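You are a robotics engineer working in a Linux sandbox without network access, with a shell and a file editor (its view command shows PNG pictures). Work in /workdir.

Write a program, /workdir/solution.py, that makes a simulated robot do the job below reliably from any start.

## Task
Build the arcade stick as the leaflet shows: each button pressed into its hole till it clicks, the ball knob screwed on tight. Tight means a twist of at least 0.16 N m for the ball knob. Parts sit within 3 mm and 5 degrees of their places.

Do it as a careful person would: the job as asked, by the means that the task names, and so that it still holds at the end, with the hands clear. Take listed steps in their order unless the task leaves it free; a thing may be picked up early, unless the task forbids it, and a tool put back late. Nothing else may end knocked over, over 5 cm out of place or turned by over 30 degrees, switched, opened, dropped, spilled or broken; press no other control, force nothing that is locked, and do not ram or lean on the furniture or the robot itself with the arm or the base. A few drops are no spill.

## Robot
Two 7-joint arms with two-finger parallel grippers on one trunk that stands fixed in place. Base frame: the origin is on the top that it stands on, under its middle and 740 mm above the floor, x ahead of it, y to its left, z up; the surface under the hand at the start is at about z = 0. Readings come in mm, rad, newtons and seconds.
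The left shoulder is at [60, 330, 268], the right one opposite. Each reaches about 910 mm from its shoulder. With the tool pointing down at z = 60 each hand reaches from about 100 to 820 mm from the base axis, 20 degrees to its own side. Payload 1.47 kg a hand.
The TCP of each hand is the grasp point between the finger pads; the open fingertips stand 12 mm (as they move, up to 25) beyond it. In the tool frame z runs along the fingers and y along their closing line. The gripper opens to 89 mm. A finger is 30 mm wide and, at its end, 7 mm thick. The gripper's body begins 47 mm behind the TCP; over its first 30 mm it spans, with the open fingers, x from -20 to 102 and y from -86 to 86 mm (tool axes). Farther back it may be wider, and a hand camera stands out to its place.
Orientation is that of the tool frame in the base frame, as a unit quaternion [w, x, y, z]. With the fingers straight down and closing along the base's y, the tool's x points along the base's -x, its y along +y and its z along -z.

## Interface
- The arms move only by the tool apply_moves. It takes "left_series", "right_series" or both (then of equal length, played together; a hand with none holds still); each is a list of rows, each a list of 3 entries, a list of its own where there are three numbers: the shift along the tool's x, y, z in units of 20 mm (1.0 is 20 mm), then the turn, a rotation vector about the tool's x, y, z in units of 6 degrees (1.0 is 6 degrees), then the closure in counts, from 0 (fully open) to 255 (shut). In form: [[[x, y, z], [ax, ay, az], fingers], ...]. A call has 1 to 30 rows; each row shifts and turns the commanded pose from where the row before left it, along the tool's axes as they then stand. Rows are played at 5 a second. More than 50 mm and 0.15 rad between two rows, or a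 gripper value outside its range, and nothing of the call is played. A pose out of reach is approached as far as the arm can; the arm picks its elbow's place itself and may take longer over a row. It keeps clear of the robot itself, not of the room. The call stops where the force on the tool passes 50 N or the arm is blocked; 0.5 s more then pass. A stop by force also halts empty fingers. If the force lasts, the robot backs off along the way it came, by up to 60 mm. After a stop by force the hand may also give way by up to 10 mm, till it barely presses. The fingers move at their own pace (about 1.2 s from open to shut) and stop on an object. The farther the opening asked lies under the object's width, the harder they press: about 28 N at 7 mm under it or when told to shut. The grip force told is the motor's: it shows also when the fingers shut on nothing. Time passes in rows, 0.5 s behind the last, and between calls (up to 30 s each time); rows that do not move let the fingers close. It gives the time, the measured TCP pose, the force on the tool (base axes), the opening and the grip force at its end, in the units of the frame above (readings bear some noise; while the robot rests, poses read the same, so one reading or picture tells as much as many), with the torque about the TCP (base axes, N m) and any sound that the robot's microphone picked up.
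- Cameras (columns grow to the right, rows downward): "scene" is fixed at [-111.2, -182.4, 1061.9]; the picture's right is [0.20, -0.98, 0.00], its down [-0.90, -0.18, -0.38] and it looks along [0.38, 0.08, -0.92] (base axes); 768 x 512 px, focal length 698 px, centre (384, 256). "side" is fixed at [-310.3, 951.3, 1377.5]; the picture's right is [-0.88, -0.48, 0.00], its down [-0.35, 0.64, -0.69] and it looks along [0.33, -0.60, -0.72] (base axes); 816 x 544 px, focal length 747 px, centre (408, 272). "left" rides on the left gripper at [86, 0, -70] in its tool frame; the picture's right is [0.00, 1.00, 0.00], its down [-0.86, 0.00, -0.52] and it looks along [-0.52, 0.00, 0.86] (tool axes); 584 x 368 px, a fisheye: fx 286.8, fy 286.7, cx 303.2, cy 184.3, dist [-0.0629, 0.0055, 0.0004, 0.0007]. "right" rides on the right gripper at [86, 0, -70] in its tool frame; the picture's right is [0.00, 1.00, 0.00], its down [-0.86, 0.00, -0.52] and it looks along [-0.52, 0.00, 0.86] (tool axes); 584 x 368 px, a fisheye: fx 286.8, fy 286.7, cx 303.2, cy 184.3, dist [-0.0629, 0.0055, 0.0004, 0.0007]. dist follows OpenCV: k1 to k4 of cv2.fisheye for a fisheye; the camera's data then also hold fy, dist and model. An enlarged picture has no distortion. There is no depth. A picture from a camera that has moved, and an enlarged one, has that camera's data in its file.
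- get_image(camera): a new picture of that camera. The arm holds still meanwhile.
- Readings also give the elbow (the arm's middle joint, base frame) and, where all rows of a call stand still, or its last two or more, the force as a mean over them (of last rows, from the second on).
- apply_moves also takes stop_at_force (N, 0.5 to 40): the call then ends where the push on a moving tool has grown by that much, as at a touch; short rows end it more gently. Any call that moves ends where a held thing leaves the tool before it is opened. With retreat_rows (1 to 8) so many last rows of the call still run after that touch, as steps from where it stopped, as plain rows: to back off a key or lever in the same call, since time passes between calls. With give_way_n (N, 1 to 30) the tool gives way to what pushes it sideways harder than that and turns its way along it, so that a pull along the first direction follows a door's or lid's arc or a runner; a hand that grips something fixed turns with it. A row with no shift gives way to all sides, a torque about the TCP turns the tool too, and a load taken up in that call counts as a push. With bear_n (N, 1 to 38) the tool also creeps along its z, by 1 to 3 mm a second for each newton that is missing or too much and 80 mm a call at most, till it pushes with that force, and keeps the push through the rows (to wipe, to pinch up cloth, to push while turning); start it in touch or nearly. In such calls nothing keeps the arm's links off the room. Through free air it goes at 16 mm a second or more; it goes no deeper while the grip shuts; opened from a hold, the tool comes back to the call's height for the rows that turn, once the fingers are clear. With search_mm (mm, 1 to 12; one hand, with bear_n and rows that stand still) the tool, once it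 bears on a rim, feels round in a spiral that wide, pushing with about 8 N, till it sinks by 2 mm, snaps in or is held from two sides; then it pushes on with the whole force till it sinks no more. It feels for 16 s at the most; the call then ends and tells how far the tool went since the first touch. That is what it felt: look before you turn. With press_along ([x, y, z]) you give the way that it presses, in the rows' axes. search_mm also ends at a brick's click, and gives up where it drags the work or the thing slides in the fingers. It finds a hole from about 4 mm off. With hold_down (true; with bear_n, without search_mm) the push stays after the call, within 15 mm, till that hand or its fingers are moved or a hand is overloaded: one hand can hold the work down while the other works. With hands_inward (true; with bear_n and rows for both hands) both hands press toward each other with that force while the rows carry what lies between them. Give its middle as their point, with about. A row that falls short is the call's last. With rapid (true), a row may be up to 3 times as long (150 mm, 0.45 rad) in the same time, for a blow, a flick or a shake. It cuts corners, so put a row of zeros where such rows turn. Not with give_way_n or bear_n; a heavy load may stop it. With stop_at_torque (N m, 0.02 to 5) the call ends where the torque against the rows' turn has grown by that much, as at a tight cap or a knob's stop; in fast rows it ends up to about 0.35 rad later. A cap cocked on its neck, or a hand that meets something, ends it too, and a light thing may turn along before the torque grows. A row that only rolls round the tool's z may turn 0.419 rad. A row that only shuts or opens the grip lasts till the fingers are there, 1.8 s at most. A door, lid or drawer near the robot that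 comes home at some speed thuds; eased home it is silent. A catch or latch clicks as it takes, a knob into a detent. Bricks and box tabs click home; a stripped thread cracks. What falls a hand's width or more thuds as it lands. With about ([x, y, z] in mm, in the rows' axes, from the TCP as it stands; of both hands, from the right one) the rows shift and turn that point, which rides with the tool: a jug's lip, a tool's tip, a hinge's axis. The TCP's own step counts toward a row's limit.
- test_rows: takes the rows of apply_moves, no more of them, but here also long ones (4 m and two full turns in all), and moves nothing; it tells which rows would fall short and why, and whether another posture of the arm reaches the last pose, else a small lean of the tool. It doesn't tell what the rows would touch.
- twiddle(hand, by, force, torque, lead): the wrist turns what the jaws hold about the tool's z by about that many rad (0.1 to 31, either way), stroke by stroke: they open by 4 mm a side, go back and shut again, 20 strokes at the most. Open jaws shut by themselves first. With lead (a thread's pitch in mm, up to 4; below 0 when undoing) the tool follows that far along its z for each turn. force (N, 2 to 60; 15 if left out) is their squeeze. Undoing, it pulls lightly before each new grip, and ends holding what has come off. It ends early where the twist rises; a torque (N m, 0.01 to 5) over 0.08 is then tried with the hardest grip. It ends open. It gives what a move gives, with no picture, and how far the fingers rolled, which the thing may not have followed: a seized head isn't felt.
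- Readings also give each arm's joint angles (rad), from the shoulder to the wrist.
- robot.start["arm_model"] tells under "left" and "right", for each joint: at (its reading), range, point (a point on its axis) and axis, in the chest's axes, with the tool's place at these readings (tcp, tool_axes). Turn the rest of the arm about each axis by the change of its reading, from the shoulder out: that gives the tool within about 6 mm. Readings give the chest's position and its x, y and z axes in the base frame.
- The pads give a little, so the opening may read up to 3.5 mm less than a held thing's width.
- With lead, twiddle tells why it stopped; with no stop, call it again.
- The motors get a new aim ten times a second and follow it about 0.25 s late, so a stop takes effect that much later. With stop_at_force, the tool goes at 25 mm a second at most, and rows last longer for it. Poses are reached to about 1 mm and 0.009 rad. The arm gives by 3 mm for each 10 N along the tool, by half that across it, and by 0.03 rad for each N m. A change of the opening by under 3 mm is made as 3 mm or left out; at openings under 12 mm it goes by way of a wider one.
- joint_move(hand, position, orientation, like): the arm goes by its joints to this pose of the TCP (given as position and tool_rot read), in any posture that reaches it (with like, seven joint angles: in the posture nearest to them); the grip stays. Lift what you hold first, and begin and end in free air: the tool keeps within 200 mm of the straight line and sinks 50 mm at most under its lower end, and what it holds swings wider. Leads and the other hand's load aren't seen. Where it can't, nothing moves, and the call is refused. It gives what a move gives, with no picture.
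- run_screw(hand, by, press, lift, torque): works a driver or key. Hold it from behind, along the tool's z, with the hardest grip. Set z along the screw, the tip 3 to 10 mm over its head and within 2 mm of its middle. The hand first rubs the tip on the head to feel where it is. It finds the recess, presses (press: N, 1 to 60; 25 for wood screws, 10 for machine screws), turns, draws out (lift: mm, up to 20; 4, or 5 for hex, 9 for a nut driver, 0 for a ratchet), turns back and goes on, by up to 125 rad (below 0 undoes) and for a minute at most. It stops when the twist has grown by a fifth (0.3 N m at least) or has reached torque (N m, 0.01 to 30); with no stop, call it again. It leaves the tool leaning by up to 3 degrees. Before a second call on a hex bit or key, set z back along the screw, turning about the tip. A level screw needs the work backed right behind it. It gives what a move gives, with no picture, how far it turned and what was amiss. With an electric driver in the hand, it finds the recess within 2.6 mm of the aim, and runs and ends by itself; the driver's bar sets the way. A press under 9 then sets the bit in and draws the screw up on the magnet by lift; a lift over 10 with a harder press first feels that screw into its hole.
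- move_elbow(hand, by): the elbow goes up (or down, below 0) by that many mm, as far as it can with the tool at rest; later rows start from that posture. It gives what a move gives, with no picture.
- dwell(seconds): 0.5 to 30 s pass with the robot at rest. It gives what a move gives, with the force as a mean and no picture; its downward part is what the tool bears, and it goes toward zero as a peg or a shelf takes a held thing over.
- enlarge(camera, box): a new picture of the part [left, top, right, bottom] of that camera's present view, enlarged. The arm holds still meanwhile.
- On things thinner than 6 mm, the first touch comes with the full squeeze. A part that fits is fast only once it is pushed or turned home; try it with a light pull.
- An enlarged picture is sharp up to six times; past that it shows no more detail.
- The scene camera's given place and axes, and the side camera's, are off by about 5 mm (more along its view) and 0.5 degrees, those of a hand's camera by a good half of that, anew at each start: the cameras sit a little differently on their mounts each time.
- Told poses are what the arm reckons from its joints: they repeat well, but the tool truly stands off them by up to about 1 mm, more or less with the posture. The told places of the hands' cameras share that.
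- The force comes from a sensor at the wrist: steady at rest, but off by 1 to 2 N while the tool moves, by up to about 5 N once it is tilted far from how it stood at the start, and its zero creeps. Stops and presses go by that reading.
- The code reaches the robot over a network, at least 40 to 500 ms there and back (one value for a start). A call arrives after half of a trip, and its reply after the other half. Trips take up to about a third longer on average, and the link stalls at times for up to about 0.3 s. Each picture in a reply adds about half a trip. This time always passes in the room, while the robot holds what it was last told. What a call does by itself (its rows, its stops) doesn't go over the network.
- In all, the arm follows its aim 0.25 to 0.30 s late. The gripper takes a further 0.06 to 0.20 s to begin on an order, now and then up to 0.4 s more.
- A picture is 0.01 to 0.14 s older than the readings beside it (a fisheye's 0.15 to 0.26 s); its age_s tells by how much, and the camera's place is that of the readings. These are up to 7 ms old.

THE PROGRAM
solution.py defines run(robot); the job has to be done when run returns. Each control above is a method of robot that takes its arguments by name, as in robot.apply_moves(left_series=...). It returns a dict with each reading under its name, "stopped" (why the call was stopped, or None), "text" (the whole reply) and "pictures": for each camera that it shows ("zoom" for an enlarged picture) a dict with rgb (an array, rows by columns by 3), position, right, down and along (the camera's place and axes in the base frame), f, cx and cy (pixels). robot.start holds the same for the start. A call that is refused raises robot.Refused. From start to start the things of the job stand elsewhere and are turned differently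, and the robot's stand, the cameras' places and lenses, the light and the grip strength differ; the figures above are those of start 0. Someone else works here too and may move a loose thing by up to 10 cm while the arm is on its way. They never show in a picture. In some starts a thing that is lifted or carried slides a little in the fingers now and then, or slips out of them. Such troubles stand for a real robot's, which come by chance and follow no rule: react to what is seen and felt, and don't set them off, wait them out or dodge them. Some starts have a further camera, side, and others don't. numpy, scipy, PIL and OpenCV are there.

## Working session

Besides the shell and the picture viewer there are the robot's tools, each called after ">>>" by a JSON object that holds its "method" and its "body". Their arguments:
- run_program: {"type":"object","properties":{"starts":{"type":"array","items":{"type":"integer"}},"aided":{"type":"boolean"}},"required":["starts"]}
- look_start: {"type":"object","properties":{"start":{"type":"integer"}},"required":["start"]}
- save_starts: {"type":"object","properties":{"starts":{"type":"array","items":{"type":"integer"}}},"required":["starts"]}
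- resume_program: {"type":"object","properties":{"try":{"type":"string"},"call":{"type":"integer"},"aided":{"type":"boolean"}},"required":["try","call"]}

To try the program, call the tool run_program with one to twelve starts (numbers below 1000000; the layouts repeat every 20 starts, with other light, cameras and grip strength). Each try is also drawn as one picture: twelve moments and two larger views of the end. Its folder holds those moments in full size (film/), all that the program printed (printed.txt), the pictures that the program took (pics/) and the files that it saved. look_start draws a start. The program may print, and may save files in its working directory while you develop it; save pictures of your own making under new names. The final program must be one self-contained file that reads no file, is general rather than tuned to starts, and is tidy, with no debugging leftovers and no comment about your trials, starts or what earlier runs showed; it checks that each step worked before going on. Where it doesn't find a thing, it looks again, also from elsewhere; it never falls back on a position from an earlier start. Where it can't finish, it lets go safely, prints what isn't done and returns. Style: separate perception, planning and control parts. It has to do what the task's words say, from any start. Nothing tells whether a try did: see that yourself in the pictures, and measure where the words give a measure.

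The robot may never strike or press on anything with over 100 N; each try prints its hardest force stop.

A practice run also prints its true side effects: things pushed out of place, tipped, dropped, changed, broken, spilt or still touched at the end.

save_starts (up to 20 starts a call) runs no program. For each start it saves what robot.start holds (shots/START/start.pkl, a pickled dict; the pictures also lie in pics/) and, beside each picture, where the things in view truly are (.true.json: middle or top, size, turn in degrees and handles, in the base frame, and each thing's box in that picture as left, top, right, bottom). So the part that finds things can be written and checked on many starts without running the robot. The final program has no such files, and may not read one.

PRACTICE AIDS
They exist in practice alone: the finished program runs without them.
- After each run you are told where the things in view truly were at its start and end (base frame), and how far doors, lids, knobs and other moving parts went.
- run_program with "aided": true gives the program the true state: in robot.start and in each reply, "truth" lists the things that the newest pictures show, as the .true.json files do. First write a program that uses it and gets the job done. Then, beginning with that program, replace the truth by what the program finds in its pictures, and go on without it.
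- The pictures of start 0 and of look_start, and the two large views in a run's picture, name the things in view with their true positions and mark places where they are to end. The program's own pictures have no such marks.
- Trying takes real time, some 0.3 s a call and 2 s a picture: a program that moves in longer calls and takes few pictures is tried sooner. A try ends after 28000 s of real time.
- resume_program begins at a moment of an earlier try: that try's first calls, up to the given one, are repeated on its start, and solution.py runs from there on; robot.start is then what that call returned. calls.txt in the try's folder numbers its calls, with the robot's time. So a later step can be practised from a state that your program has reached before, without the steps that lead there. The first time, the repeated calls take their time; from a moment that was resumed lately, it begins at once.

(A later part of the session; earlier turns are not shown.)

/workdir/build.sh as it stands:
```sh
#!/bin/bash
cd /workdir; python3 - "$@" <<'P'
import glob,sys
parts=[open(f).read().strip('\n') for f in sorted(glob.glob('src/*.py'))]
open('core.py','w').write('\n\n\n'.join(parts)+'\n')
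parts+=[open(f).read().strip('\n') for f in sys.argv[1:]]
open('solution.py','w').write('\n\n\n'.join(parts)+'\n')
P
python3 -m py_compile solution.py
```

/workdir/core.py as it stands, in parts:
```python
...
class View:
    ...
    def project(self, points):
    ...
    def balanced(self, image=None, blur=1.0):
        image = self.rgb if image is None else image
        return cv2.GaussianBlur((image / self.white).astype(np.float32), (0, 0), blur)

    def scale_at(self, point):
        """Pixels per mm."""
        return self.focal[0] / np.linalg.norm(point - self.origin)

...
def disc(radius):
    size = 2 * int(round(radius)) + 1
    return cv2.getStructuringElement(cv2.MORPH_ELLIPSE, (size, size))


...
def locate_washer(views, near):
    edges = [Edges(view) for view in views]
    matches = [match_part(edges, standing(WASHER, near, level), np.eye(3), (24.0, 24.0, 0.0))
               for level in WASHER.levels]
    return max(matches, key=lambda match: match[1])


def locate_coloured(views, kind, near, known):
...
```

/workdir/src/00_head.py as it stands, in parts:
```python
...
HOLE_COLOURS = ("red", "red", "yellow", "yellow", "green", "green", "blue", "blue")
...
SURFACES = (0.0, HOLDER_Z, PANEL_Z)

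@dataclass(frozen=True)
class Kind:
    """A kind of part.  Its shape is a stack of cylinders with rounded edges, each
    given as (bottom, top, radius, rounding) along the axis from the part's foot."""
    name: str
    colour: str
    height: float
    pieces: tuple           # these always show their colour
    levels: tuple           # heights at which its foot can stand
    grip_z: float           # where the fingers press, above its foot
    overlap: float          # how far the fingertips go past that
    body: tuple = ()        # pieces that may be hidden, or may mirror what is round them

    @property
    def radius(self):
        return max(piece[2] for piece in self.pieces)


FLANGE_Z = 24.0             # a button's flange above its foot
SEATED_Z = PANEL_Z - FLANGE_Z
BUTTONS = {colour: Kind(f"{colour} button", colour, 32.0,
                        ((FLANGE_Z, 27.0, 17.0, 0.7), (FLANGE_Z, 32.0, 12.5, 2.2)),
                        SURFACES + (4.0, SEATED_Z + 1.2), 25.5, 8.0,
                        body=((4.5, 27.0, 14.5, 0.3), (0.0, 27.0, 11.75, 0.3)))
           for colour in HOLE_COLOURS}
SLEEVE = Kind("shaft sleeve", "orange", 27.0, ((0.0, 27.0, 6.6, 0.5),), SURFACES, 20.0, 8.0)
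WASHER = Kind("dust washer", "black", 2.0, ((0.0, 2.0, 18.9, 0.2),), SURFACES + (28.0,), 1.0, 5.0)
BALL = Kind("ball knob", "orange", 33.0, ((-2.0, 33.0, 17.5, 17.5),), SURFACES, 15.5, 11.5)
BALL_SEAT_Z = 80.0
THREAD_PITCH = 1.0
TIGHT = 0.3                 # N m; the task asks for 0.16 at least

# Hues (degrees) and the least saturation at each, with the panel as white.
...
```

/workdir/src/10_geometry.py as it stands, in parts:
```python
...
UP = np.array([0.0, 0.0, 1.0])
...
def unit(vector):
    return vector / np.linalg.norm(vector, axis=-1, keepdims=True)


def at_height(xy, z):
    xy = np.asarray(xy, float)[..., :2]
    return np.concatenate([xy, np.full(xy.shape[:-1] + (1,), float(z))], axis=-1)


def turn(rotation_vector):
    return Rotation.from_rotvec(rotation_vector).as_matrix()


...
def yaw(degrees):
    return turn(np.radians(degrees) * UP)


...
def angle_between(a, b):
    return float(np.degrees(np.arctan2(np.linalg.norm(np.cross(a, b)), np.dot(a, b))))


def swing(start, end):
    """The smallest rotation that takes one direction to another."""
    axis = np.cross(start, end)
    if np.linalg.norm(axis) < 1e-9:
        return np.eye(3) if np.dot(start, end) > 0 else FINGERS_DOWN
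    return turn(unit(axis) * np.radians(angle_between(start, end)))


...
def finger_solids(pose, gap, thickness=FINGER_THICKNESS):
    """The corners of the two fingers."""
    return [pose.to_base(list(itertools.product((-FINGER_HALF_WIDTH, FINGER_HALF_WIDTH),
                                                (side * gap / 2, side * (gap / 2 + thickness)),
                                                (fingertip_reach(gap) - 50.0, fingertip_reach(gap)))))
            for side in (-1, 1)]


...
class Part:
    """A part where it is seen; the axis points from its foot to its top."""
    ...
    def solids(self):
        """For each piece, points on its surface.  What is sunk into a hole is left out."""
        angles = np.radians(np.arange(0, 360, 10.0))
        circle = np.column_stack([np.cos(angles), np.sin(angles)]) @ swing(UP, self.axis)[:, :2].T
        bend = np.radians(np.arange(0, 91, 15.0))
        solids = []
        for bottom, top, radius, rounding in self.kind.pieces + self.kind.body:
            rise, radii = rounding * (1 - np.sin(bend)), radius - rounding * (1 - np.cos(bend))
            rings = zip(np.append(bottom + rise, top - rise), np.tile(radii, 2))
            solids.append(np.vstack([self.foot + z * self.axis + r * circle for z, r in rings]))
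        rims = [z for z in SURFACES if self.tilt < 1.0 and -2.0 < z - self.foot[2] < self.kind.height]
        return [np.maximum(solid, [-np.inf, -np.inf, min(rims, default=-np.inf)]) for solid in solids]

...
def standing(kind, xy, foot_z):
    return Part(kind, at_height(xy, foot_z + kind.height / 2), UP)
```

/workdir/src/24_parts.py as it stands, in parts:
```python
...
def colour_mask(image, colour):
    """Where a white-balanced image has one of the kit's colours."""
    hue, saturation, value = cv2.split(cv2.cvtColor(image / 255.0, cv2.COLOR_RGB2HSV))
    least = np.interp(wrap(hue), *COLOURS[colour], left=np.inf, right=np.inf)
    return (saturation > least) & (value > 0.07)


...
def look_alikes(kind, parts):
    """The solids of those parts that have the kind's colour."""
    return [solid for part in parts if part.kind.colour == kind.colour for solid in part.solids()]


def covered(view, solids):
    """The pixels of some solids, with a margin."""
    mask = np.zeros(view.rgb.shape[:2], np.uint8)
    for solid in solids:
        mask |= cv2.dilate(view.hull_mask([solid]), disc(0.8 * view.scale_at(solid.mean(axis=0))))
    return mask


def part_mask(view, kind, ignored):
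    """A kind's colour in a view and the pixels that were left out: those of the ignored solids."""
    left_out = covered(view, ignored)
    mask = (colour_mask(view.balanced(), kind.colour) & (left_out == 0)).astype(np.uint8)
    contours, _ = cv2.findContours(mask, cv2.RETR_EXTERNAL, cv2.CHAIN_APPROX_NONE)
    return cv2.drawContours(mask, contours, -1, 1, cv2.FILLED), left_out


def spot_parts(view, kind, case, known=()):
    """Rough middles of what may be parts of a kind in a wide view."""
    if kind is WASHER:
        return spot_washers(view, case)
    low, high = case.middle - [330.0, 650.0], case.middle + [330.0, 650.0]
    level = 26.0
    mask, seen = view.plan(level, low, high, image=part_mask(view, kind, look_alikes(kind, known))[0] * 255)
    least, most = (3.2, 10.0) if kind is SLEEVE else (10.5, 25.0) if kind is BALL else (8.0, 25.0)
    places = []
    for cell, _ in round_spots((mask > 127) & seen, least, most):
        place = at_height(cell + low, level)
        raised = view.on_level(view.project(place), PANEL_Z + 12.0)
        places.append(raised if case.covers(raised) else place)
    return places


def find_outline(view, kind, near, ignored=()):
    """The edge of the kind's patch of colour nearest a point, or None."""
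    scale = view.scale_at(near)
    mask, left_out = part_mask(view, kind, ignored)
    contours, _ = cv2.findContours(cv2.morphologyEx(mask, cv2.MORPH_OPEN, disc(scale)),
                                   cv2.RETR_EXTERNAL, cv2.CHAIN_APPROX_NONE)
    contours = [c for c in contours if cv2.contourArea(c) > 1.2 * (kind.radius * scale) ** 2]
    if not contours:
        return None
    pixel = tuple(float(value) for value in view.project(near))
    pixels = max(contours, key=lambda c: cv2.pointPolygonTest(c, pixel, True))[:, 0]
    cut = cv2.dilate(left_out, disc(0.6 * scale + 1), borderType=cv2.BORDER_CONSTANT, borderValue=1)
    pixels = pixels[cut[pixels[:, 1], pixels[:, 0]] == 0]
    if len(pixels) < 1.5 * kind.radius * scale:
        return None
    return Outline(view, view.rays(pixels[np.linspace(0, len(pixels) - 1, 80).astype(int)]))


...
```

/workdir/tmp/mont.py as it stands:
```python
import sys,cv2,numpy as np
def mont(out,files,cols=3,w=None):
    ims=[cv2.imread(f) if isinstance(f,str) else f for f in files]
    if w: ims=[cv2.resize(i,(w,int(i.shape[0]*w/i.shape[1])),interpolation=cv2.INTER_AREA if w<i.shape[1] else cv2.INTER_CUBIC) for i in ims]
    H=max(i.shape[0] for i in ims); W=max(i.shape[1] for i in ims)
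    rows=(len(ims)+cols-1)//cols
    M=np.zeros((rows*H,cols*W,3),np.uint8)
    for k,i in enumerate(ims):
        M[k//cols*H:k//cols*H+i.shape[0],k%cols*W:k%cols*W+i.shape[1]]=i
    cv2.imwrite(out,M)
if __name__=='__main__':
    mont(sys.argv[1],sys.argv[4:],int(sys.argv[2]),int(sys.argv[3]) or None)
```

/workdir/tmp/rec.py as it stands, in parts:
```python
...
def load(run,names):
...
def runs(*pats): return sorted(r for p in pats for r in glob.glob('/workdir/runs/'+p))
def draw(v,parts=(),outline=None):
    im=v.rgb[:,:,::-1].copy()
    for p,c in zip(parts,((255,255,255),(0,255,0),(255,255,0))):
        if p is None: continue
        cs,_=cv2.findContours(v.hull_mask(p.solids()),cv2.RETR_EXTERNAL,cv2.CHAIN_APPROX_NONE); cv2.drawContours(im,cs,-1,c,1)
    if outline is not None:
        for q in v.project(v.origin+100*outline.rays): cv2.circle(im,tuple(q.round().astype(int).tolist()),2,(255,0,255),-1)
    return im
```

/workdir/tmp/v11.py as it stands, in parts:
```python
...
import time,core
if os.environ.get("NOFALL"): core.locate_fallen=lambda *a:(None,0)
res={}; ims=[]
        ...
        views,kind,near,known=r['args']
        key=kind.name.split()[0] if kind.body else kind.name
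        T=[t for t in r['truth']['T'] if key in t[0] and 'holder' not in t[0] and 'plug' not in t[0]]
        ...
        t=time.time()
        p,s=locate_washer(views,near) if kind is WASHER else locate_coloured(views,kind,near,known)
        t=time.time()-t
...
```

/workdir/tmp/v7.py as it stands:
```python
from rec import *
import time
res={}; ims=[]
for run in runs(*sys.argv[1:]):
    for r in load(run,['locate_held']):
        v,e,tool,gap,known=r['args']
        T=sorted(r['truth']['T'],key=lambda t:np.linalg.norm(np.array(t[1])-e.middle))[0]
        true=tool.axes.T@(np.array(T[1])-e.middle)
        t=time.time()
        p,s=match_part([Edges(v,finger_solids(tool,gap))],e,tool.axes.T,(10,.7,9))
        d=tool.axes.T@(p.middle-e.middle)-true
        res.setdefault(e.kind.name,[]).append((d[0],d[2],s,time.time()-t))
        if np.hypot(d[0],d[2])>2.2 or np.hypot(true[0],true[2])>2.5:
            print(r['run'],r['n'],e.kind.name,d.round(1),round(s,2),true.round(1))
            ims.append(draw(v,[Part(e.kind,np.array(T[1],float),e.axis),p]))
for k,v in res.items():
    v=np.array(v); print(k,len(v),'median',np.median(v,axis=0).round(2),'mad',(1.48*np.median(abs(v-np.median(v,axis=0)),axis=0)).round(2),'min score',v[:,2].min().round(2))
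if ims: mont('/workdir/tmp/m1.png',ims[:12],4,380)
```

View /workdir/tmp/m1.png

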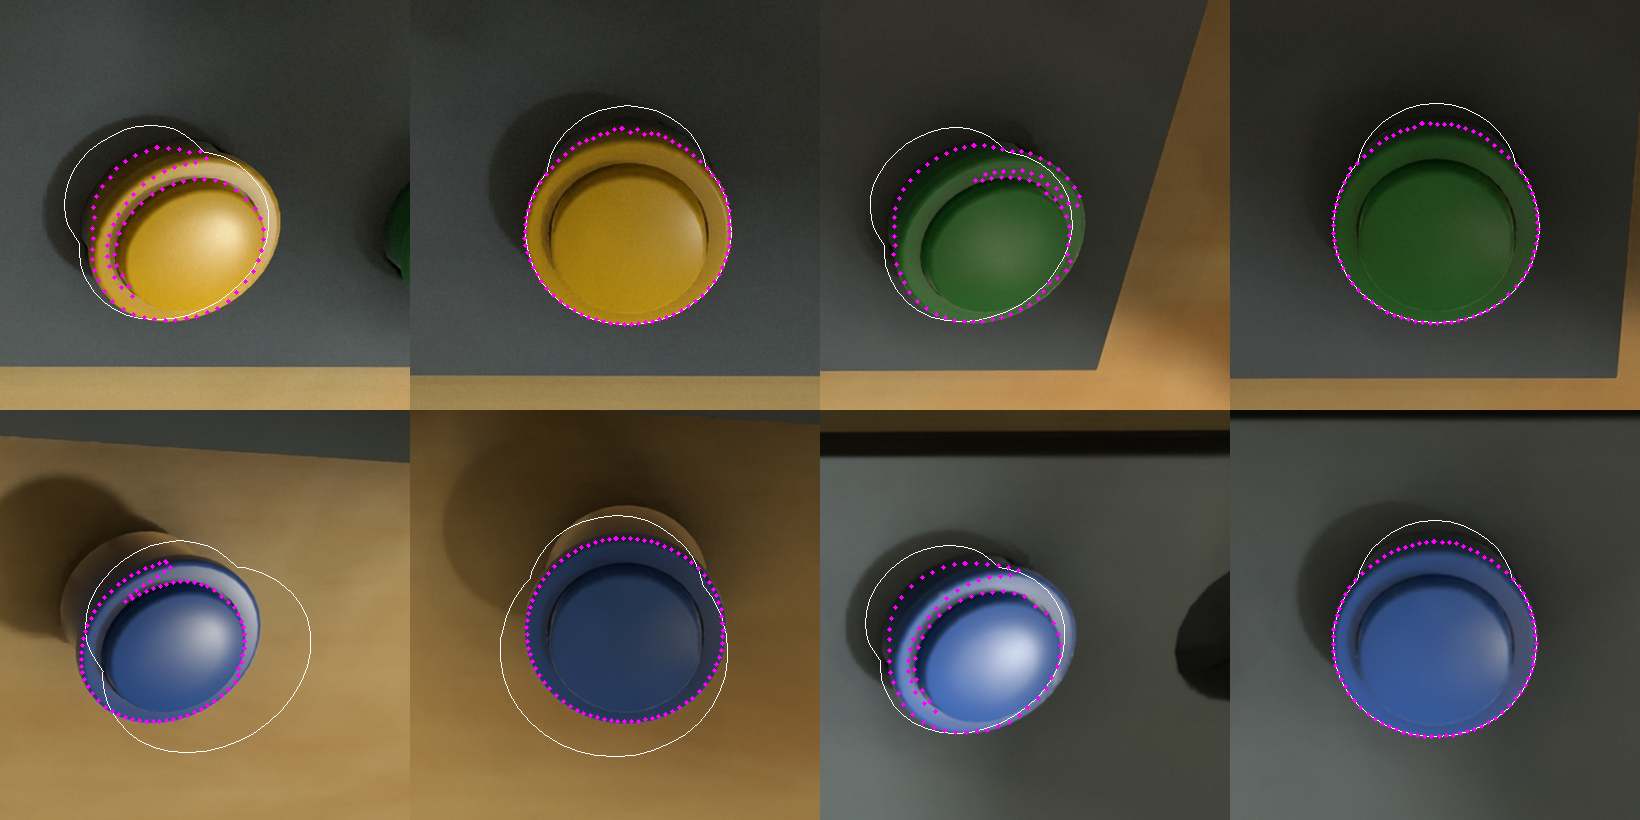

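```bash
cd /workdir && cp -r src tmp/src_ctx3 && python3 - <<'P'
f='src/00_head.py'; s=open(f).read()
a=s.index("@dataclass(frozen=True)"); b=s.index("BALL_SEAT_Z")
s=s[:a]+'''@dataclass(frozen=True)
class Kind:
    """A kind of part.  Its shape is a stack of convex turned pieces, each given by
    its profile: pairs of height above the part's foot and radius."""
    name: str
    colour: str
    pieces: tuple
    levels: tuple           # heights at which its foot can stand
    grip_z: float           # where the fingers press, above its foot
    overlap: float          # how far the fingertips go past that

    @property
    def height(self):
        return self.pieces[-1][-1][0]

    @property
    def radius(self):
        return max(radius for piece in self.pieces for _, radius in piece)


SEATED_Z = 28.0             # a button's foot once it has clicked in
BUTTON_SHAPE = (((0.0, 11.75), (4.5, 14.5), (24.0, 14.5)),
                ((24.0, 16.8), (26.3, 17.0), (27.0, 16.3)),
                ((27.0, 12.5), (29.8, 12.5), (31.3, 11.9), (32.0, 10.3)))
BALL_SHAPE = (tuple((15.5 - 17.5 * np.cos(angle), 17.5 * np.sin(angle))
                    for angle in np.linspace(np.arccos(15.5 / 17.5), np.pi, 16)),)
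BUTTONS = {colour: Kind(f"{colour} button", colour, BUTTON_SHAPE, SURFACES + (4.0, SEATED_Z + 1.2), 25.5, 8.0)
           for colour in HOLE_COLOURS}
SLEEVE = Kind("shaft sleeve", "orange", (((0.0, 6.6), (27.0, 6.6)),), SURFACES, 20.0, 8.0)
WASHER = Kind("dust washer", "black", (((0.0, 18.9), (2.0, 18.9)),), SURFACES + (28.0,), 1.0, 5.0)
BALL = Kind("ball knob", "orange", BALL_SHAPE, SURFACES, 15.5, 11.5)
'''+s[b:]
open(f,'w').write(s)

f='src/10_geometry.py'; s=open(f).read()
a=s.index("        bend = np.radians"); b=s.index("        rims = [")
s=s[:a]+'''        solids = [np.vstack([self.foot + z * self.axis + radius * circle for z, radius in piece])
                  for piece in self.kind.pieces]
'''+s[b:]
open(f,'w').write(s)

f='src/24_parts.py'; s=open(f).read()
s=s[:s.index("def find_outline")]+'''def colour_ray(view, kind, near, ignored):
    """The ray through the middle of the kind's patch of colour nearest a point, or None."""
    scale = view.scale_at(near)
    contours, _ = cv2.findContours(cv2.morphologyEx(part_mask(view, kind, ignored), cv2.MORPH_OPEN, disc(scale)),
                                   cv2.RETR_EXTERNAL, cv2.CHAIN_APPROX_NONE)
    patches = [cv2.convexHull(contour) for contour in contours
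               if cv2.contourArea(contour) > (kind.radius * scale) ** 2]
    if not patches:
        return None
    pixel = tuple(view.project(near).tolist())
    moments = cv2.moments(max(patches, key=lambda patch: cv2.pointPolygonTest(patch, pixel, True)))
    return view.rays(np.array([moments["m10"], moments["m01"]]) / moments["m00"])


def crossing(views, rays):
    """The point nearest to one ray from each view."""
    across = [np.eye(3) - np.outer(ray, ray) for ray in rays]
    return np.linalg.solve(sum(across), sum(matrix @ view.origin for matrix, view in zip(across, views)))
'''
a=s.index("def part_mask"); b=s.index("def spot_parts")
s=s[:a]+'''def part_mask(view, kind, ignored):
    """A kind's colour in a view, apart from some ignored solids, with highlights filled in."""
    mask = (colour_mask(view.balanced(), kind.colour) & (covered(view, ignored) == 0)).astype(np.uint8)
    contours, _ = cv2.findContours(mask, cv2.RETR_EXTERNAL, cv2.CHAIN_APPROX_NONE)
    return cv2.drawContours(mask, contours, -1, 1, cv2.FILLED)


'''+s[b:]
s=s.replace("look_alikes(kind, known))[0] * 255","look_alikes(kind, known)) * 255")
open(f,'w').write(s)
P
cat > src/25_edges.py <<'E'
# =============================================================================
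# Perception: matching a part's outlines to edges of any colour
# =============================================================================

def outlines(view, part):
    """Points along the visible outlines of a part's pieces, and the outlines' normals in the picture."""
    camera_z = (view.origin - part.foot) @ part.axis
    gaps = [max(piece[0][0] - camera_z, camera_z - piece[-1][0]) for piece in part.kind.pieces]
    solids, nearer, points, normals = part.solids(), [], [], []
    for solid in (solids[index] for index in np.argsort(gaps)):
        pixels = view.project(solid).astype(np.float32)
        hull = cv2.convexHull(pixels, returnPoints=False)[:, 0]
        loop = np.append(hull, hull[0])
        run = np.append(0.0, np.cumsum(np.linalg.norm(np.diff(pixels[loop], axis=0), axis=1)))
        stops = np.arange(0.0, run[-1], 1.2 * view.scale_at(part.middle))
        line = np.column_stack([np.interp(stops, run, values) for values in solid[loop].T])
        seen = view.project(line)
        along = unit(np.roll(seen, -1, axis=0) - np.roll(seen, 1, axis=0))
        bare = [all(cv2.pointPolygonTest(polygon, tuple(pixel), False) < 0 for polygon in nearer)
                for pixel in seen.tolist()]
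        points.append(line[bare])
        normals.append(along[bare, ::-1] * [1.0, -1.0])
        nearer.append(pixels[hull])
    return np.vstack(points), np.vstack(normals).astype(np.float32)


class Edges:
    """The changes of colour in a view of a place, apart from those on some ignored solids."""

    def __init__(self, view, place, ignored=()):
        self.view = view
        self.scale = view.scale_at(place)
        self.image = np.log(view.balanced(blur=0.5) + 25.0)
        self.free = (covered(view, ignored) == 0).astype(np.float32)
        self.slopes = {}

    def support(self, part, shifts, blur):
        """For each shift of a part, how well edges follow its outlines: from 0 to 1."""
        if blur not in self.slopes:
            image = cv2.GaussianBlur(self.image, (0, 0), blur * self.scale) * np.float32(blur * self.scale)
            self.slopes[blur] = np.gradient(image, axis=(1, 0))
        points, normals = outlines(self.view, part)
        pixels = self.view.project(points + shifts[:, None]).astype(np.float32)
        right, down, free = (cv2.remap(values, pixels, None, cv2.INTER_LINEAR)
                             for values in (*self.slopes[blur], self.free))
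        across = np.linalg.norm(right * normals[:, :1] + down * normals[:, 1:], axis=-1)
        along = np.linalg.norm(right * normals[:, 1:] - down * normals[:, :1], axis=-1)
        strength = np.maximum(across - 1.5 * along, 0.0)
        return (free * strength / (strength + 0.04)).sum(axis=1) / np.maximum(free.sum(axis=1), 0.3 * len(points))


@dataclass
class Match:
    part: Part
    support: float


def best_of(matches):
    return max(matches, key=lambda match: match.support)


def scan(edges, part, directions, reaches, step):
    """Tries a part at all shifts along some directions."""
    steps = [np.arange(-round(reach / step), round(reach / step) + 1) * step for reach in reaches]
    shifts = np.array(list(itertools.product(*steps))) @ directions
    support = np.mean([seen.support(part, shifts, max(0.55 * step, 0.2)) for seen in edges], axis=0)
    return Match(Part(part.kind, part.middle + shifts[support.argmax()], part.axis), float(support.max()))


def match_part(edges, part, reaches, directions=np.eye(3)):
    """Shifts a part to where edges follow it best, first in coarse steps and then in fine ones."""
    part = scan(edges, part, directions, reaches, 0.7).part
    return scan(edges, part, directions, (1.0, 1.0, 1.0), 0.25)
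E
cat > src/28_locate.py <<'E'
# =============================================================================
# Perception: where a part is
# =============================================================================

SUPPORTED = 0.45            # the least support of edges for a part to count as seen


def settle_axis(edges, part):
    """Turns and shifts a fallen part to where edges follow it best."""
    for degrees, step, reach in ((8.0, 1.5, 9.0), (6.0, 1.0, 2.0), (4.0, 0.7, 1.4), (2.5, 0.7, 0.7), (1.5, 0.35, 0.7)):
        part = scan(edges, part, np.eye(3), [reach] * 3, step).part
        turns = np.array(list(itertools.product((-1.0, 0.0, 1.0), repeat=2))) @ swing(UP, part.axis).T[:2]
        part = best_of(scan(edges, Part(part.kind, part.middle, axis), np.eye(3), [step] * 3, step)
                       for axis in turn(np.radians(degrees) * turns) @ part.axis).part
    return match_part(edges, part, (0.0, 0.0, 0.0))


def match_fallen(edges, kind, middle):
    """A part with its axis any way round.  Each view on its own ranks the ways."""
    def rank(axis):
        return sum(scan([seen], Part(kind, middle, axis), seen.view.axes.T[:2], (9.0, 9.0), 1.5).support
                   for seen in edges)

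    axes = [yaw(heading) @ turn([0.0, np.radians(tilt), 0.0]) @ UP
            for tilt in np.arange(12.0, 100.0 if kind is SLEEVE else 170.0, 12.0)
            for heading in np.arange(0.0, 360.0, 12.0 / np.sin(np.radians(tilt)))]
    distinct = []
    for axis in sorted(axes, key=rank, reverse=True)[:40]:
        if all(angle_between(axis, other) > 20.0 for other in distinct):
            distinct.append(axis)
    return best_of(settle_axis(edges, Part(kind, middle, axis)) for axis in distinct[:5])


def match_washer(views, near):
    edges = [Edges(view, near) for view in views]
    return best_of(match_part(edges, standing(WASHER, near, level), (24.0, 24.0, 0.0)) for level in WASHER.levels)


def match_coloured(views, kind, near, known):
    rays = [colour_ray(view, kind, near, look_alikes(kind, known)) for view in views]
    if any(ray is None for ray in rays) or np.linalg.norm(crossing(views, rays) - near) > 60.0:
        return Match(None, 0.0)
    middle = crossing(views, rays)
    edges = [Edges(view, middle) for view in views]
    ways = [(level, UP) for level in kind.levels]
    ways += [(level, -UP) for level in SURFACES if kind in BUTTONS.values()]
    match = best_of(
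        match_part(edges, Part(kind, at_height(middle, level + kind.height / 2), axis), (13.0, 13.0, 0.0))
        for level, axis in ways if abs(level + kind.height / 2 - middle[2]) < 30.0 or level == 0.0)
    if match.support < SUPPORTED + 0.05 and kind is not BALL:
        fallen = match_fallen(edges, kind, middle)
        if fallen.support > match.support + 0.03:
            return fallen
    return match


def locate_part(views, kind, near, known):
    """A part's place and axis from close views from different sides, or None."""
    match = match_washer(views, near) if kind is WASHER else match_coloured(views, kind, near, known)
    return match.part if match.support > SUPPORTED else None


def locate_held(view, expected, tool, gap):
    """A part between the fingers, which may have slid along their pads, or None."""
    edges = [Edges(view, expected.middle, finger_solids(tool, gap))]
    unmoved = match_part(edges, expected, (0.0, 0.0, 0.0), tool.axes.T)
    slid = match_part(edges, expected, (12.0, 0.7, 10.0), tool.axes.T)
    if max(slid.support, unmoved.support) < SUPPORTED:
        return None
    return slid.part if slid.support > unmoved.support + 0.08 else expected
E
./build.sh; python3 - <<'P'
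s=open('/workdir/tmp/v11.py').read()
s=s.replace("core.locate_fallen=lambda *a:(None,0)","core.match_fallen=lambda *a:Match(None,0)").replace("if kind.body else","if 'button' in kind.name else")
s=s.replace("p,s=locate_washer(views,near) if kind is WASHER else locate_coloured(views,kind,near,known)","m=match_washer(views,near) if kind is WASHER else match_coloured(views,kind,near,known); p,s=m.part,m.support")
open('/workdir/tmp/v11.py','w').write(s)
s=open('/workdir/tmp/rec.py').read()
a=s.index("        cs,_=cv2")
s=s[:a]+"""        for q in v.project(outlines(v,p)[0]): cv2.circle(im,tuple(q.round().astype(int).tolist()),2,c,-1)
    return im
"""
open('/workdir/tmp/rec.py','w').write(s)
P
time NOFALL=1 timeout 550 python3 tmp/v11.py '015*' '017*' | tail -40
```

```text
015_start2 162 yellow button [356. 128.  64.] true [351.0, 132.0, 68.0] 84 err [-0.9 -3.2 -1. ] tilt 180 0.23 0.7
015_start2 168 yellow button [355. 131.  64.] true [351.0, 132.0, 68.0] 84 err [-1.5 -4.3 -1. ] tilt 0 0.23 0.7
015_start2 178 yellow button [359. 128.  64.] true [351.0, 132.0, 68.0] 84 err [-0.9 -4.3  0.2] tilt 180 0.25 0.7
015_start2 187 yellow button [356. 128.  64.] true [351.0, 132.0, 68.0] 84 err [-1.6 -4.4 -1. ] tilt 0 0.24 0.7
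015_start2 193 yellow button [353. 132.  64.] true [351.0, 132.0, 68.0] 84 err [-1.6 -4.3 -1. ] tilt 0 0.24 0.7
015_start2 203 yellow button [358. 129.  64.] true [351.0, 132.0, 68.0] 84 err [-1.1 -4.1  0.5] tilt 180 0.24 0.7
015_start4 355 dust washer [339. 282.  24.] true [337.0, 282.0, 29.0] 0 err [-0.1  0.8  0.2] tilt 0 0.47 0.7
015_start4 364 dust washer [338. 284.  24.] true [337.0, 282.0, 29.0] 0 err [0.4 1.  0. ] tilt 0 0.45 0.7
015_start4 373 dust washer [338. 280.  24.] true [337.0, 282.0, 29.0] 0 err [0.1 0.9 0.8] tilt 0 0.47 0.7
ball knob20 10 mean [-0.18 -0.01  0.    0.8   0.2 ] sd [0.66 0.39 0.47 0.02 0.02] min score 0.77
blue button0 16 mean [-0.19  0.11 -0.27  0.67  0.74] sd [0.62 0.56 0.66 0.02 0.03] min score 0.64
blue button4 16 mean [-0.23  0.07 -0.23  0.61  0.76] sd [0.61 0.32 0.47 0.03 0.06] min score 0.53
dust washer28 11 mean [-0.05  0.57  0.18  0.58  0.71] sd [0.62 0.56 0.47 0.06 0.03] min score 0.5
green button0 7 mean [-0.35 -0.28 -0.71  0.62  0.75] sd [0.46 0.3  0.34 0.01 0.07] min score 0.61
green button4 26 mean [-0.26  0.11 -0.22  0.58  0.75] sd [0.62 0.36 0.33 0.02 0.04] min score 0.56
red button0 1 mean [-0.96  0.02 -0.5   0.64  0.86] sd [0. 0. 0. 0. 0.] min score 0.64
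red button4 33 mean [-0.15  0.06 -0.23  0.63  0.76] sd [0.56 0.42 0.42 0.03 0.06] min score 0.53
shaft sleeve20 14 mean [-0.17  0.02 -0.2   0.73  0.14] sd [0.64 0.3  0.32 0.01 0.01] min score 0.71
yellow button0 9 mean [-0.35 -0.01 -0.08  0.63  0.77] sd [0.74 0.38 0.37 0.04 0.07] min score 0.57
yellow button4 26 mean [-0.1   0.04 -0.19  0.7   0.77] sd [0.54 0.51 0.62 0.02 0.06] min score 0.66
real	2m5.260s
user	1m58.064s
sys	0m16.265s
```

```bash
cd /workdir; timeout 400 python3 tmp/v11.py '015_start2' | grep -v mean | head; cat > tmp/v13.py <<'E'
from rec import *
S=[]
for run in runs('017_start1[1-4]','015_start4'):
    for r in load(run,['locate_part']):
        views,kind,near,known=r['args']
        if kind is not WASHER: S.append((round(match_washer(views,near).support,2),kind.name[:4]))
print(sorted(S)[::-1][:12])
E
python3 tmp/v13.py; sed -i 's/if kind.body else/if "button" in kind.name else/; s/p,s=match_part(\[Edges(v,finger_solids(tool,gap))\],e,tool.axes.T,(10,.7,9))/E=[Edges(v,e.middle,finger_solids(tool,gap))]; m=match_part(E,e,(12,.7,10),tool.axes.T); p,s=m.part,m.support; u=match_part(E,e,(0,0,0),tool.axes.T).support/; s/print(r\[.run.\],r\[.n.\],e.kind.name,d.round(1),round(s,2)/print(r["run"],r["n"],e.kind.name,d.round(1),round(s,2),round(u,2)/; s/>2.2 or/>2.2 or s>u+.05 or/' tmp/v7.py; cp tmp/m1.png tmp/m2.png; python3 tmp/v7.py '015*' '017*' | tail -20
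```

```text
015_start2 162 yellow button [356. 128.  64.] true [351.0, 132.0, 68.0] 84 err [-0.9  0.4 -0.6] tilt 110 0.41 4.9
015_start2 168 yellow button [355. 131.  64.] true [351.0, 132.0, 68.0] 84 err [ 0.1  0.3 -0.9] tilt 84 0.59 5.1
015_start2 178 yellow button [359. 128.  64.] true [351.0, 132.0, 68.0] 84 err [ 0.2 -0.3  0.1] tilt 84 0.57 5.1
015_start2 187 yellow button [356. 128.  64.] true [351.0, 132.0, 68.0] 84 err [-0.1  0.1 -0.3] tilt 85 0.6 5.1
015_start2 193 yellow button [353. 132.  64.] true [351.0, 132.0, 68.0] 84 err [-0.1  0.2 -0.5] tilt 85 0.6 4.8
015_start2 203 yellow button [358. 129.  64.] true [351.0, 132.0, 68.0] 84 err [ 0.1 -0.1 -0. ] tilt 84 0.59 4.9
[(0.5, 'yell'), (0.49, 'yell'), (0.48, 'yell'), (0.48, 'red '), (0.48, 'red '), (0.48, 'red '), (0.47, 'yell'), (0.47, 'red '), (0.46, 'red '), (0.46, 'gree'), (0.44, 'yell'), (0.44, 'yell')]
017_start11 185 green button [-0.6 -0.4  0.2] 0.6 0.32 [ 1.3 -0.   4. ]
017_start11 331 shaft sleeve [-1.5 -0.7  2.4] 0.82 0.74 [-0.4  0.2 -0.1]
017_start12 327 shaft sleeve [-1.  -0.4  1.8] 0.82 0.76 [-0.6  0.2 -1.8]
017_start13 288 blue button [0.  0.1 0.2] 0.64 0.26 [6.5 0.6 4. ]
017_start14 309 shaft sleeve [-3.9  0.5  5.3] 0.76 0.74 [ 0.1 -0.8 -0.8]
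017_start14 358 ball knob [-1.7  0.8  1.5] 0.75 0.76 [ 0.6 -0.6 -1. ]
017_start17 318 shaft sleeve [-3.8 -0.1  3.6] 0.8 0.73 [ 0.1  0.1 -0.6]
017_start18 110 yellow button [-1.4  0.   1.7] 0.65 0.65 [ 1.  -0.3 -0.8]
017_start18 310 shaft sleeve [-2.6 -0.2  3.7] 0.82 0.8 [-0.7  0.2 -0. ]
017_start19 183 green button [0.1 0.8 0. ] 0.66 0.33 [ 1.1 -0.3  3. ]
017_start19 317 shaft sleeve [-2.8  0.4  4.2] 0.8 0.76 [-0.7 -0.7 -0.3]
017_start8 319 shaft sleeve [-2.4 -0.   4. ] 0.84 0.79 [-0.9  0.3  0.2]
017_start9 315 shaft sleeve [-1.7 -0.4  2.3] 0.8 0.67 [-1.   0.9 -0.5]
red button 34 median [-0.35  0.32  0.67  0.1 ] mad [0.52 0.52 0.03 0.01] min score 0.61
yellow button 33 median [-0.2   0.45  0.66  0.1 ] mad [0.4  0.42 0.03 0.01] min score 0.57
green button 32 median [-0.27  0.4   0.67  0.1 ] mad [0.44 0.62 0.03 0.01] min score 0.6
blue button 31 median [-0.16  0.23  0.66  0.1 ] mad [0.48 0.47 0.01 0.01] min score 0.59
shaft sleeve 14 median [-2.67  3.83  0.8   0.05] mad [1.64 1.15 0.02 0.01] min score 0.76
dust washer 10 median [-0.25 -0.44  0.8   0.06] mad [1.09 0.46 0.05 0.01] min score 0.56
ball knob 10 median [-0.86  0.88  0.77  0.06] mad [0.76 0.52 0.02 0.01] min score 0.73
```

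```bash
cd /workdir && cat > tmp/v14.py <<'E'
from rec import *
D={}
for run in runs('015*','017*'):
    for r in load(run,['locate_held']):
        v,e,tool,gap,known=r['args']
        if 'button' in e.kind.name: continue
        T=sorted(r['truth']['T'],key=lambda t:np.linalg.norm(np.array(t[1])-e.middle))[0]
        D.setdefault(e.kind.name,[]).append((Edges(v,e.middle,finger_solids(tool,gap)),e,tool,np.array(T[1])))
def test(name,pieces,tag):
    K=Kind('x','x',pieces,(),0,0); R=[]
    for E,e,tool,T in D[name]:
        m=match_part([E],Part(K,e.middle,e.axis),(12,.7,10),tool.axes.T); u=match_part([E],Part(K,e.middle,e.axis),(0,0,0),tool.axes.T)
        d=tool.axes.T@(m.part.middle-T); R.append((d[0],d[2],m.support,m.support-u.support))
    R=np.array(R); print(name,tag,R.mean(0).round(2),R.std(0).round(2),R[:,3].max().round(2))
for r,c in((6.5,0.01),(6.4,.01),(6.3,.01),(6.5,.3),(6.5,.6),(6.4,.3),(6.4,.6)):
    test('shaft sleeve',(((0,r-c),(c,r),(27-c,r),(27,r-c)),),(r,c))
for r in(17.5,17.4,17.3):
    test('ball knob',(tuple((15.5-r*np.cos(a),r*np.sin(a)) for a in np.linspace(np.arccos(15.5/r),np.pi,16)),),r)
for r in(18.9,19,19.1):
    test('dust washer',(((0,r),(2,r)),),r)
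E
python3 tmp/v14.py
```

```text
shaft sleeve (6.5, 0.01) [-2.43  3.22  0.81  0.01] [0.89 0.67 0.03 0.02] 0.05
shaft sleeve (6.4, 0.01) [-1.97  2.68  0.8  -0.  ] [0.9  0.79 0.02 0.02] 0.03
shaft sleeve (6.3, 0.01) [-0.82  1.33  0.8  -0.  ] [0.98 0.77 0.02 0.02] 0.01
shaft sleeve (6.5, 0.3) [-1.12  1.68  0.81 -0.  ] [0.83 0.8  0.02 0.02] 0.03
shaft sleeve (6.5, 0.6) [0.3  0.05 0.82 0.  ] [0.94 1.05 0.02 0.01] 0.03
shaft sleeve (6.4, 0.3) [-0.64  1.15  0.81 -0.  ] [0.89 0.94 0.02 0.02] 0.02
shaft sleeve (6.4, 0.6) [ 0.82 -0.53  0.82  0.  ] [1.09 1.01 0.02 0.01] 0.03
ball knob 17.5 [-1.03  0.86  0.77 -0.01] [0.56 0.36 0.02 0.01] 0.0
ball knob 17.4 [-0.55  0.41  0.77 -0.  ] [0.53 0.33 0.03 0.01] 0.01
ball knob 17.3 [-0.06  0.01  0.78 -0.  ] [0.6  0.35 0.03 0.01] 0.01
dust washer 18.9 [-0.24 -0.18  0.79  0.  ] [0.78 0.79 0.08 0.01] 0.01
dust washer 19 [-0.67  0.3   0.78 -0.  ] [0.84 0.89 0.08 0.01] 0.01
dust washer 19.1 [-1.    0.53  0.78  0.  ] [0.73 0.65 0.08 0.01] 0.01
```

```bash
cd /workdir && python3 - <<'P'
import glob,re,collections,numpy as np
R=[]
for f in glob.glob('runs/01[57]_*/log.txt'):
    for l in open(f):
        m=re.search(r'pressed (\S+) \((.*)\) \[(.*)\] (\S+)',l)
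        if m and 'snap' in m[2]: R.append((float(m[1]),m[2].count(',')+1,*map(float,m[3].split(',')),float(m[4])))
R=np.array(R); print(len(R)); print(np.percentile(R,[0,5,50,95,100],axis=0).round(1)); print(collections.Counter(R[:,1]))
P
grep -h -B1 "twist False" runs/017_*/log.txt | grep lowered | cut -c1-70; grep -h "twist" runs/017_start{8,19,14}/log.txt | cut -c1-60;  grep -h gripped runs/017_*/log.txt | awk '{print $4}' | sort | uniq -c | tr '\n' ';'; grep -h "lowered False" runs/017_*/log.txt | cut -c1-60 | awk '{print $5,$6}' | tr '\n' ' '; grep -h calib runs/017_*/log.txt | awk '{print $NF}' | tr '\n' ' '
```

```text
127
[[  0.9   1.  -10.5 -11.7  15.4  -0.6]
 [  1.2   1.   -7.8  -9.7  16.6  -0.2]
 [  1.7   1.   -5.   -3.2  20.2   0.4]
 [  2.1   2.   -3.2  11.6  27.    0.8]
 [  2.5   3.   -2.3  14.4  32.9   1.1]]
Counter({np.float64(1.0): 82, np.float64(2.0): 44, np.float64(3.0): 1})
#387 664s lowered False [-0.32,0.02,2.2] [0.0,0.1,0.3] stopped in row 
#390 630s lowered False [-0.52,0.61,2.2] [0.1,0.5,-0.9] stopped in row
#361 647s lowered False [-0.14,0.21,2.0] [-0.5,0.5,0.5] stopped in row
#369 605s lowered False [-0.26,-0.01,2.2] [-0.2,0.1,0.7] stopped in ro
#360 579s lowered False [-0.1,0.16,1.9] [-0.2,-0.2,1.3] stopped in row
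#370 571s lowered False [-0.21,0.39,3.1] [-1.2,-0.1,-0.4] stopped in r
#375 650s lowered False [-0.14,-0.32,2.3] [0.6,0.7,-1.9] stopped in ro
#375 642s lowered False [0.08,0.29,2.7] [0.3,-0.4,0.4] stopped in row 
#376 716s twist False [281.83,96.38,86.6] None
#377 780s twist False [281.59,97.73,85.41] None
#378 818s twist True [281.54,97.68,84.4] the twist at the wr
#379 831s twist True [281.4,97.69,84.3] the twist at the wri
#371 637s twist False [281.21,98.45,84.3] None
#372 704s twist False [281.47,98.13,82.4] None
#373 741s twist True [280.98,97.89,82.1] the twist at the wr
#374 755s twist True [280.94,98.19,82.2] the twist at the wr
#362 714s twist False [282.45,98.49,84.3] None
#363 779s twist False [282.65,98.09,83.3] None
#364 815s twist True [282.38,97.5,83.0] the twist at the wri
#365 828s twist True [282.5,97.63,82.8] the twist at the wri
      3 0.0;      2 12.7;      2 12.8;      2 12.9;      2 13.2;      1 13.3;      1 32.6;      6 32.7;      5 32.8;      5 32.9;     14 33.1;     38 33.2;     18 33.3;      1 34.3;      2 34.7;      4 34.8;      1 34.9;      1 35.8;      1 35.9;      2 36.0;      1 36.1;      1 36.4;      2 36.5;[0.05,-0.52,7.49] [-0.6,-1.4,3.4] [-0.32,0.02,2.2] [0.0,0.1,0.3] [-0.52,0.61,2.2] [0.1,0.5,-0.9] [0.11,-0.9,7.9] [-0.4,1.1,0.6] [-0.14,0.21,2.0] [-0.5,0.5,0.5] [-0.26,-0.01,2.2] [-0.2,0.1,0.7] [-0.01,-0.7,14.4] [0.0,0.2,0.5] [-0.1,0.16,1.9] [-0.2,-0.2,1.3] [-0.21,0.39,3.1] [-1.2,-0.1,-0.4] [-0.14,-0.32,2.3] [0.6,0.7,-1.9] [0.08,0.29,2.7] [0.3,-0.4,0.4] 0.05 0.05 0.05 0.05 0.05 0.05 0.07 0.07 0.05 0.06 0.05 0.05 0.05 0.06 0.06 0.05 0.06 0.05 0.05 0.05 0.07 0.05 
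```

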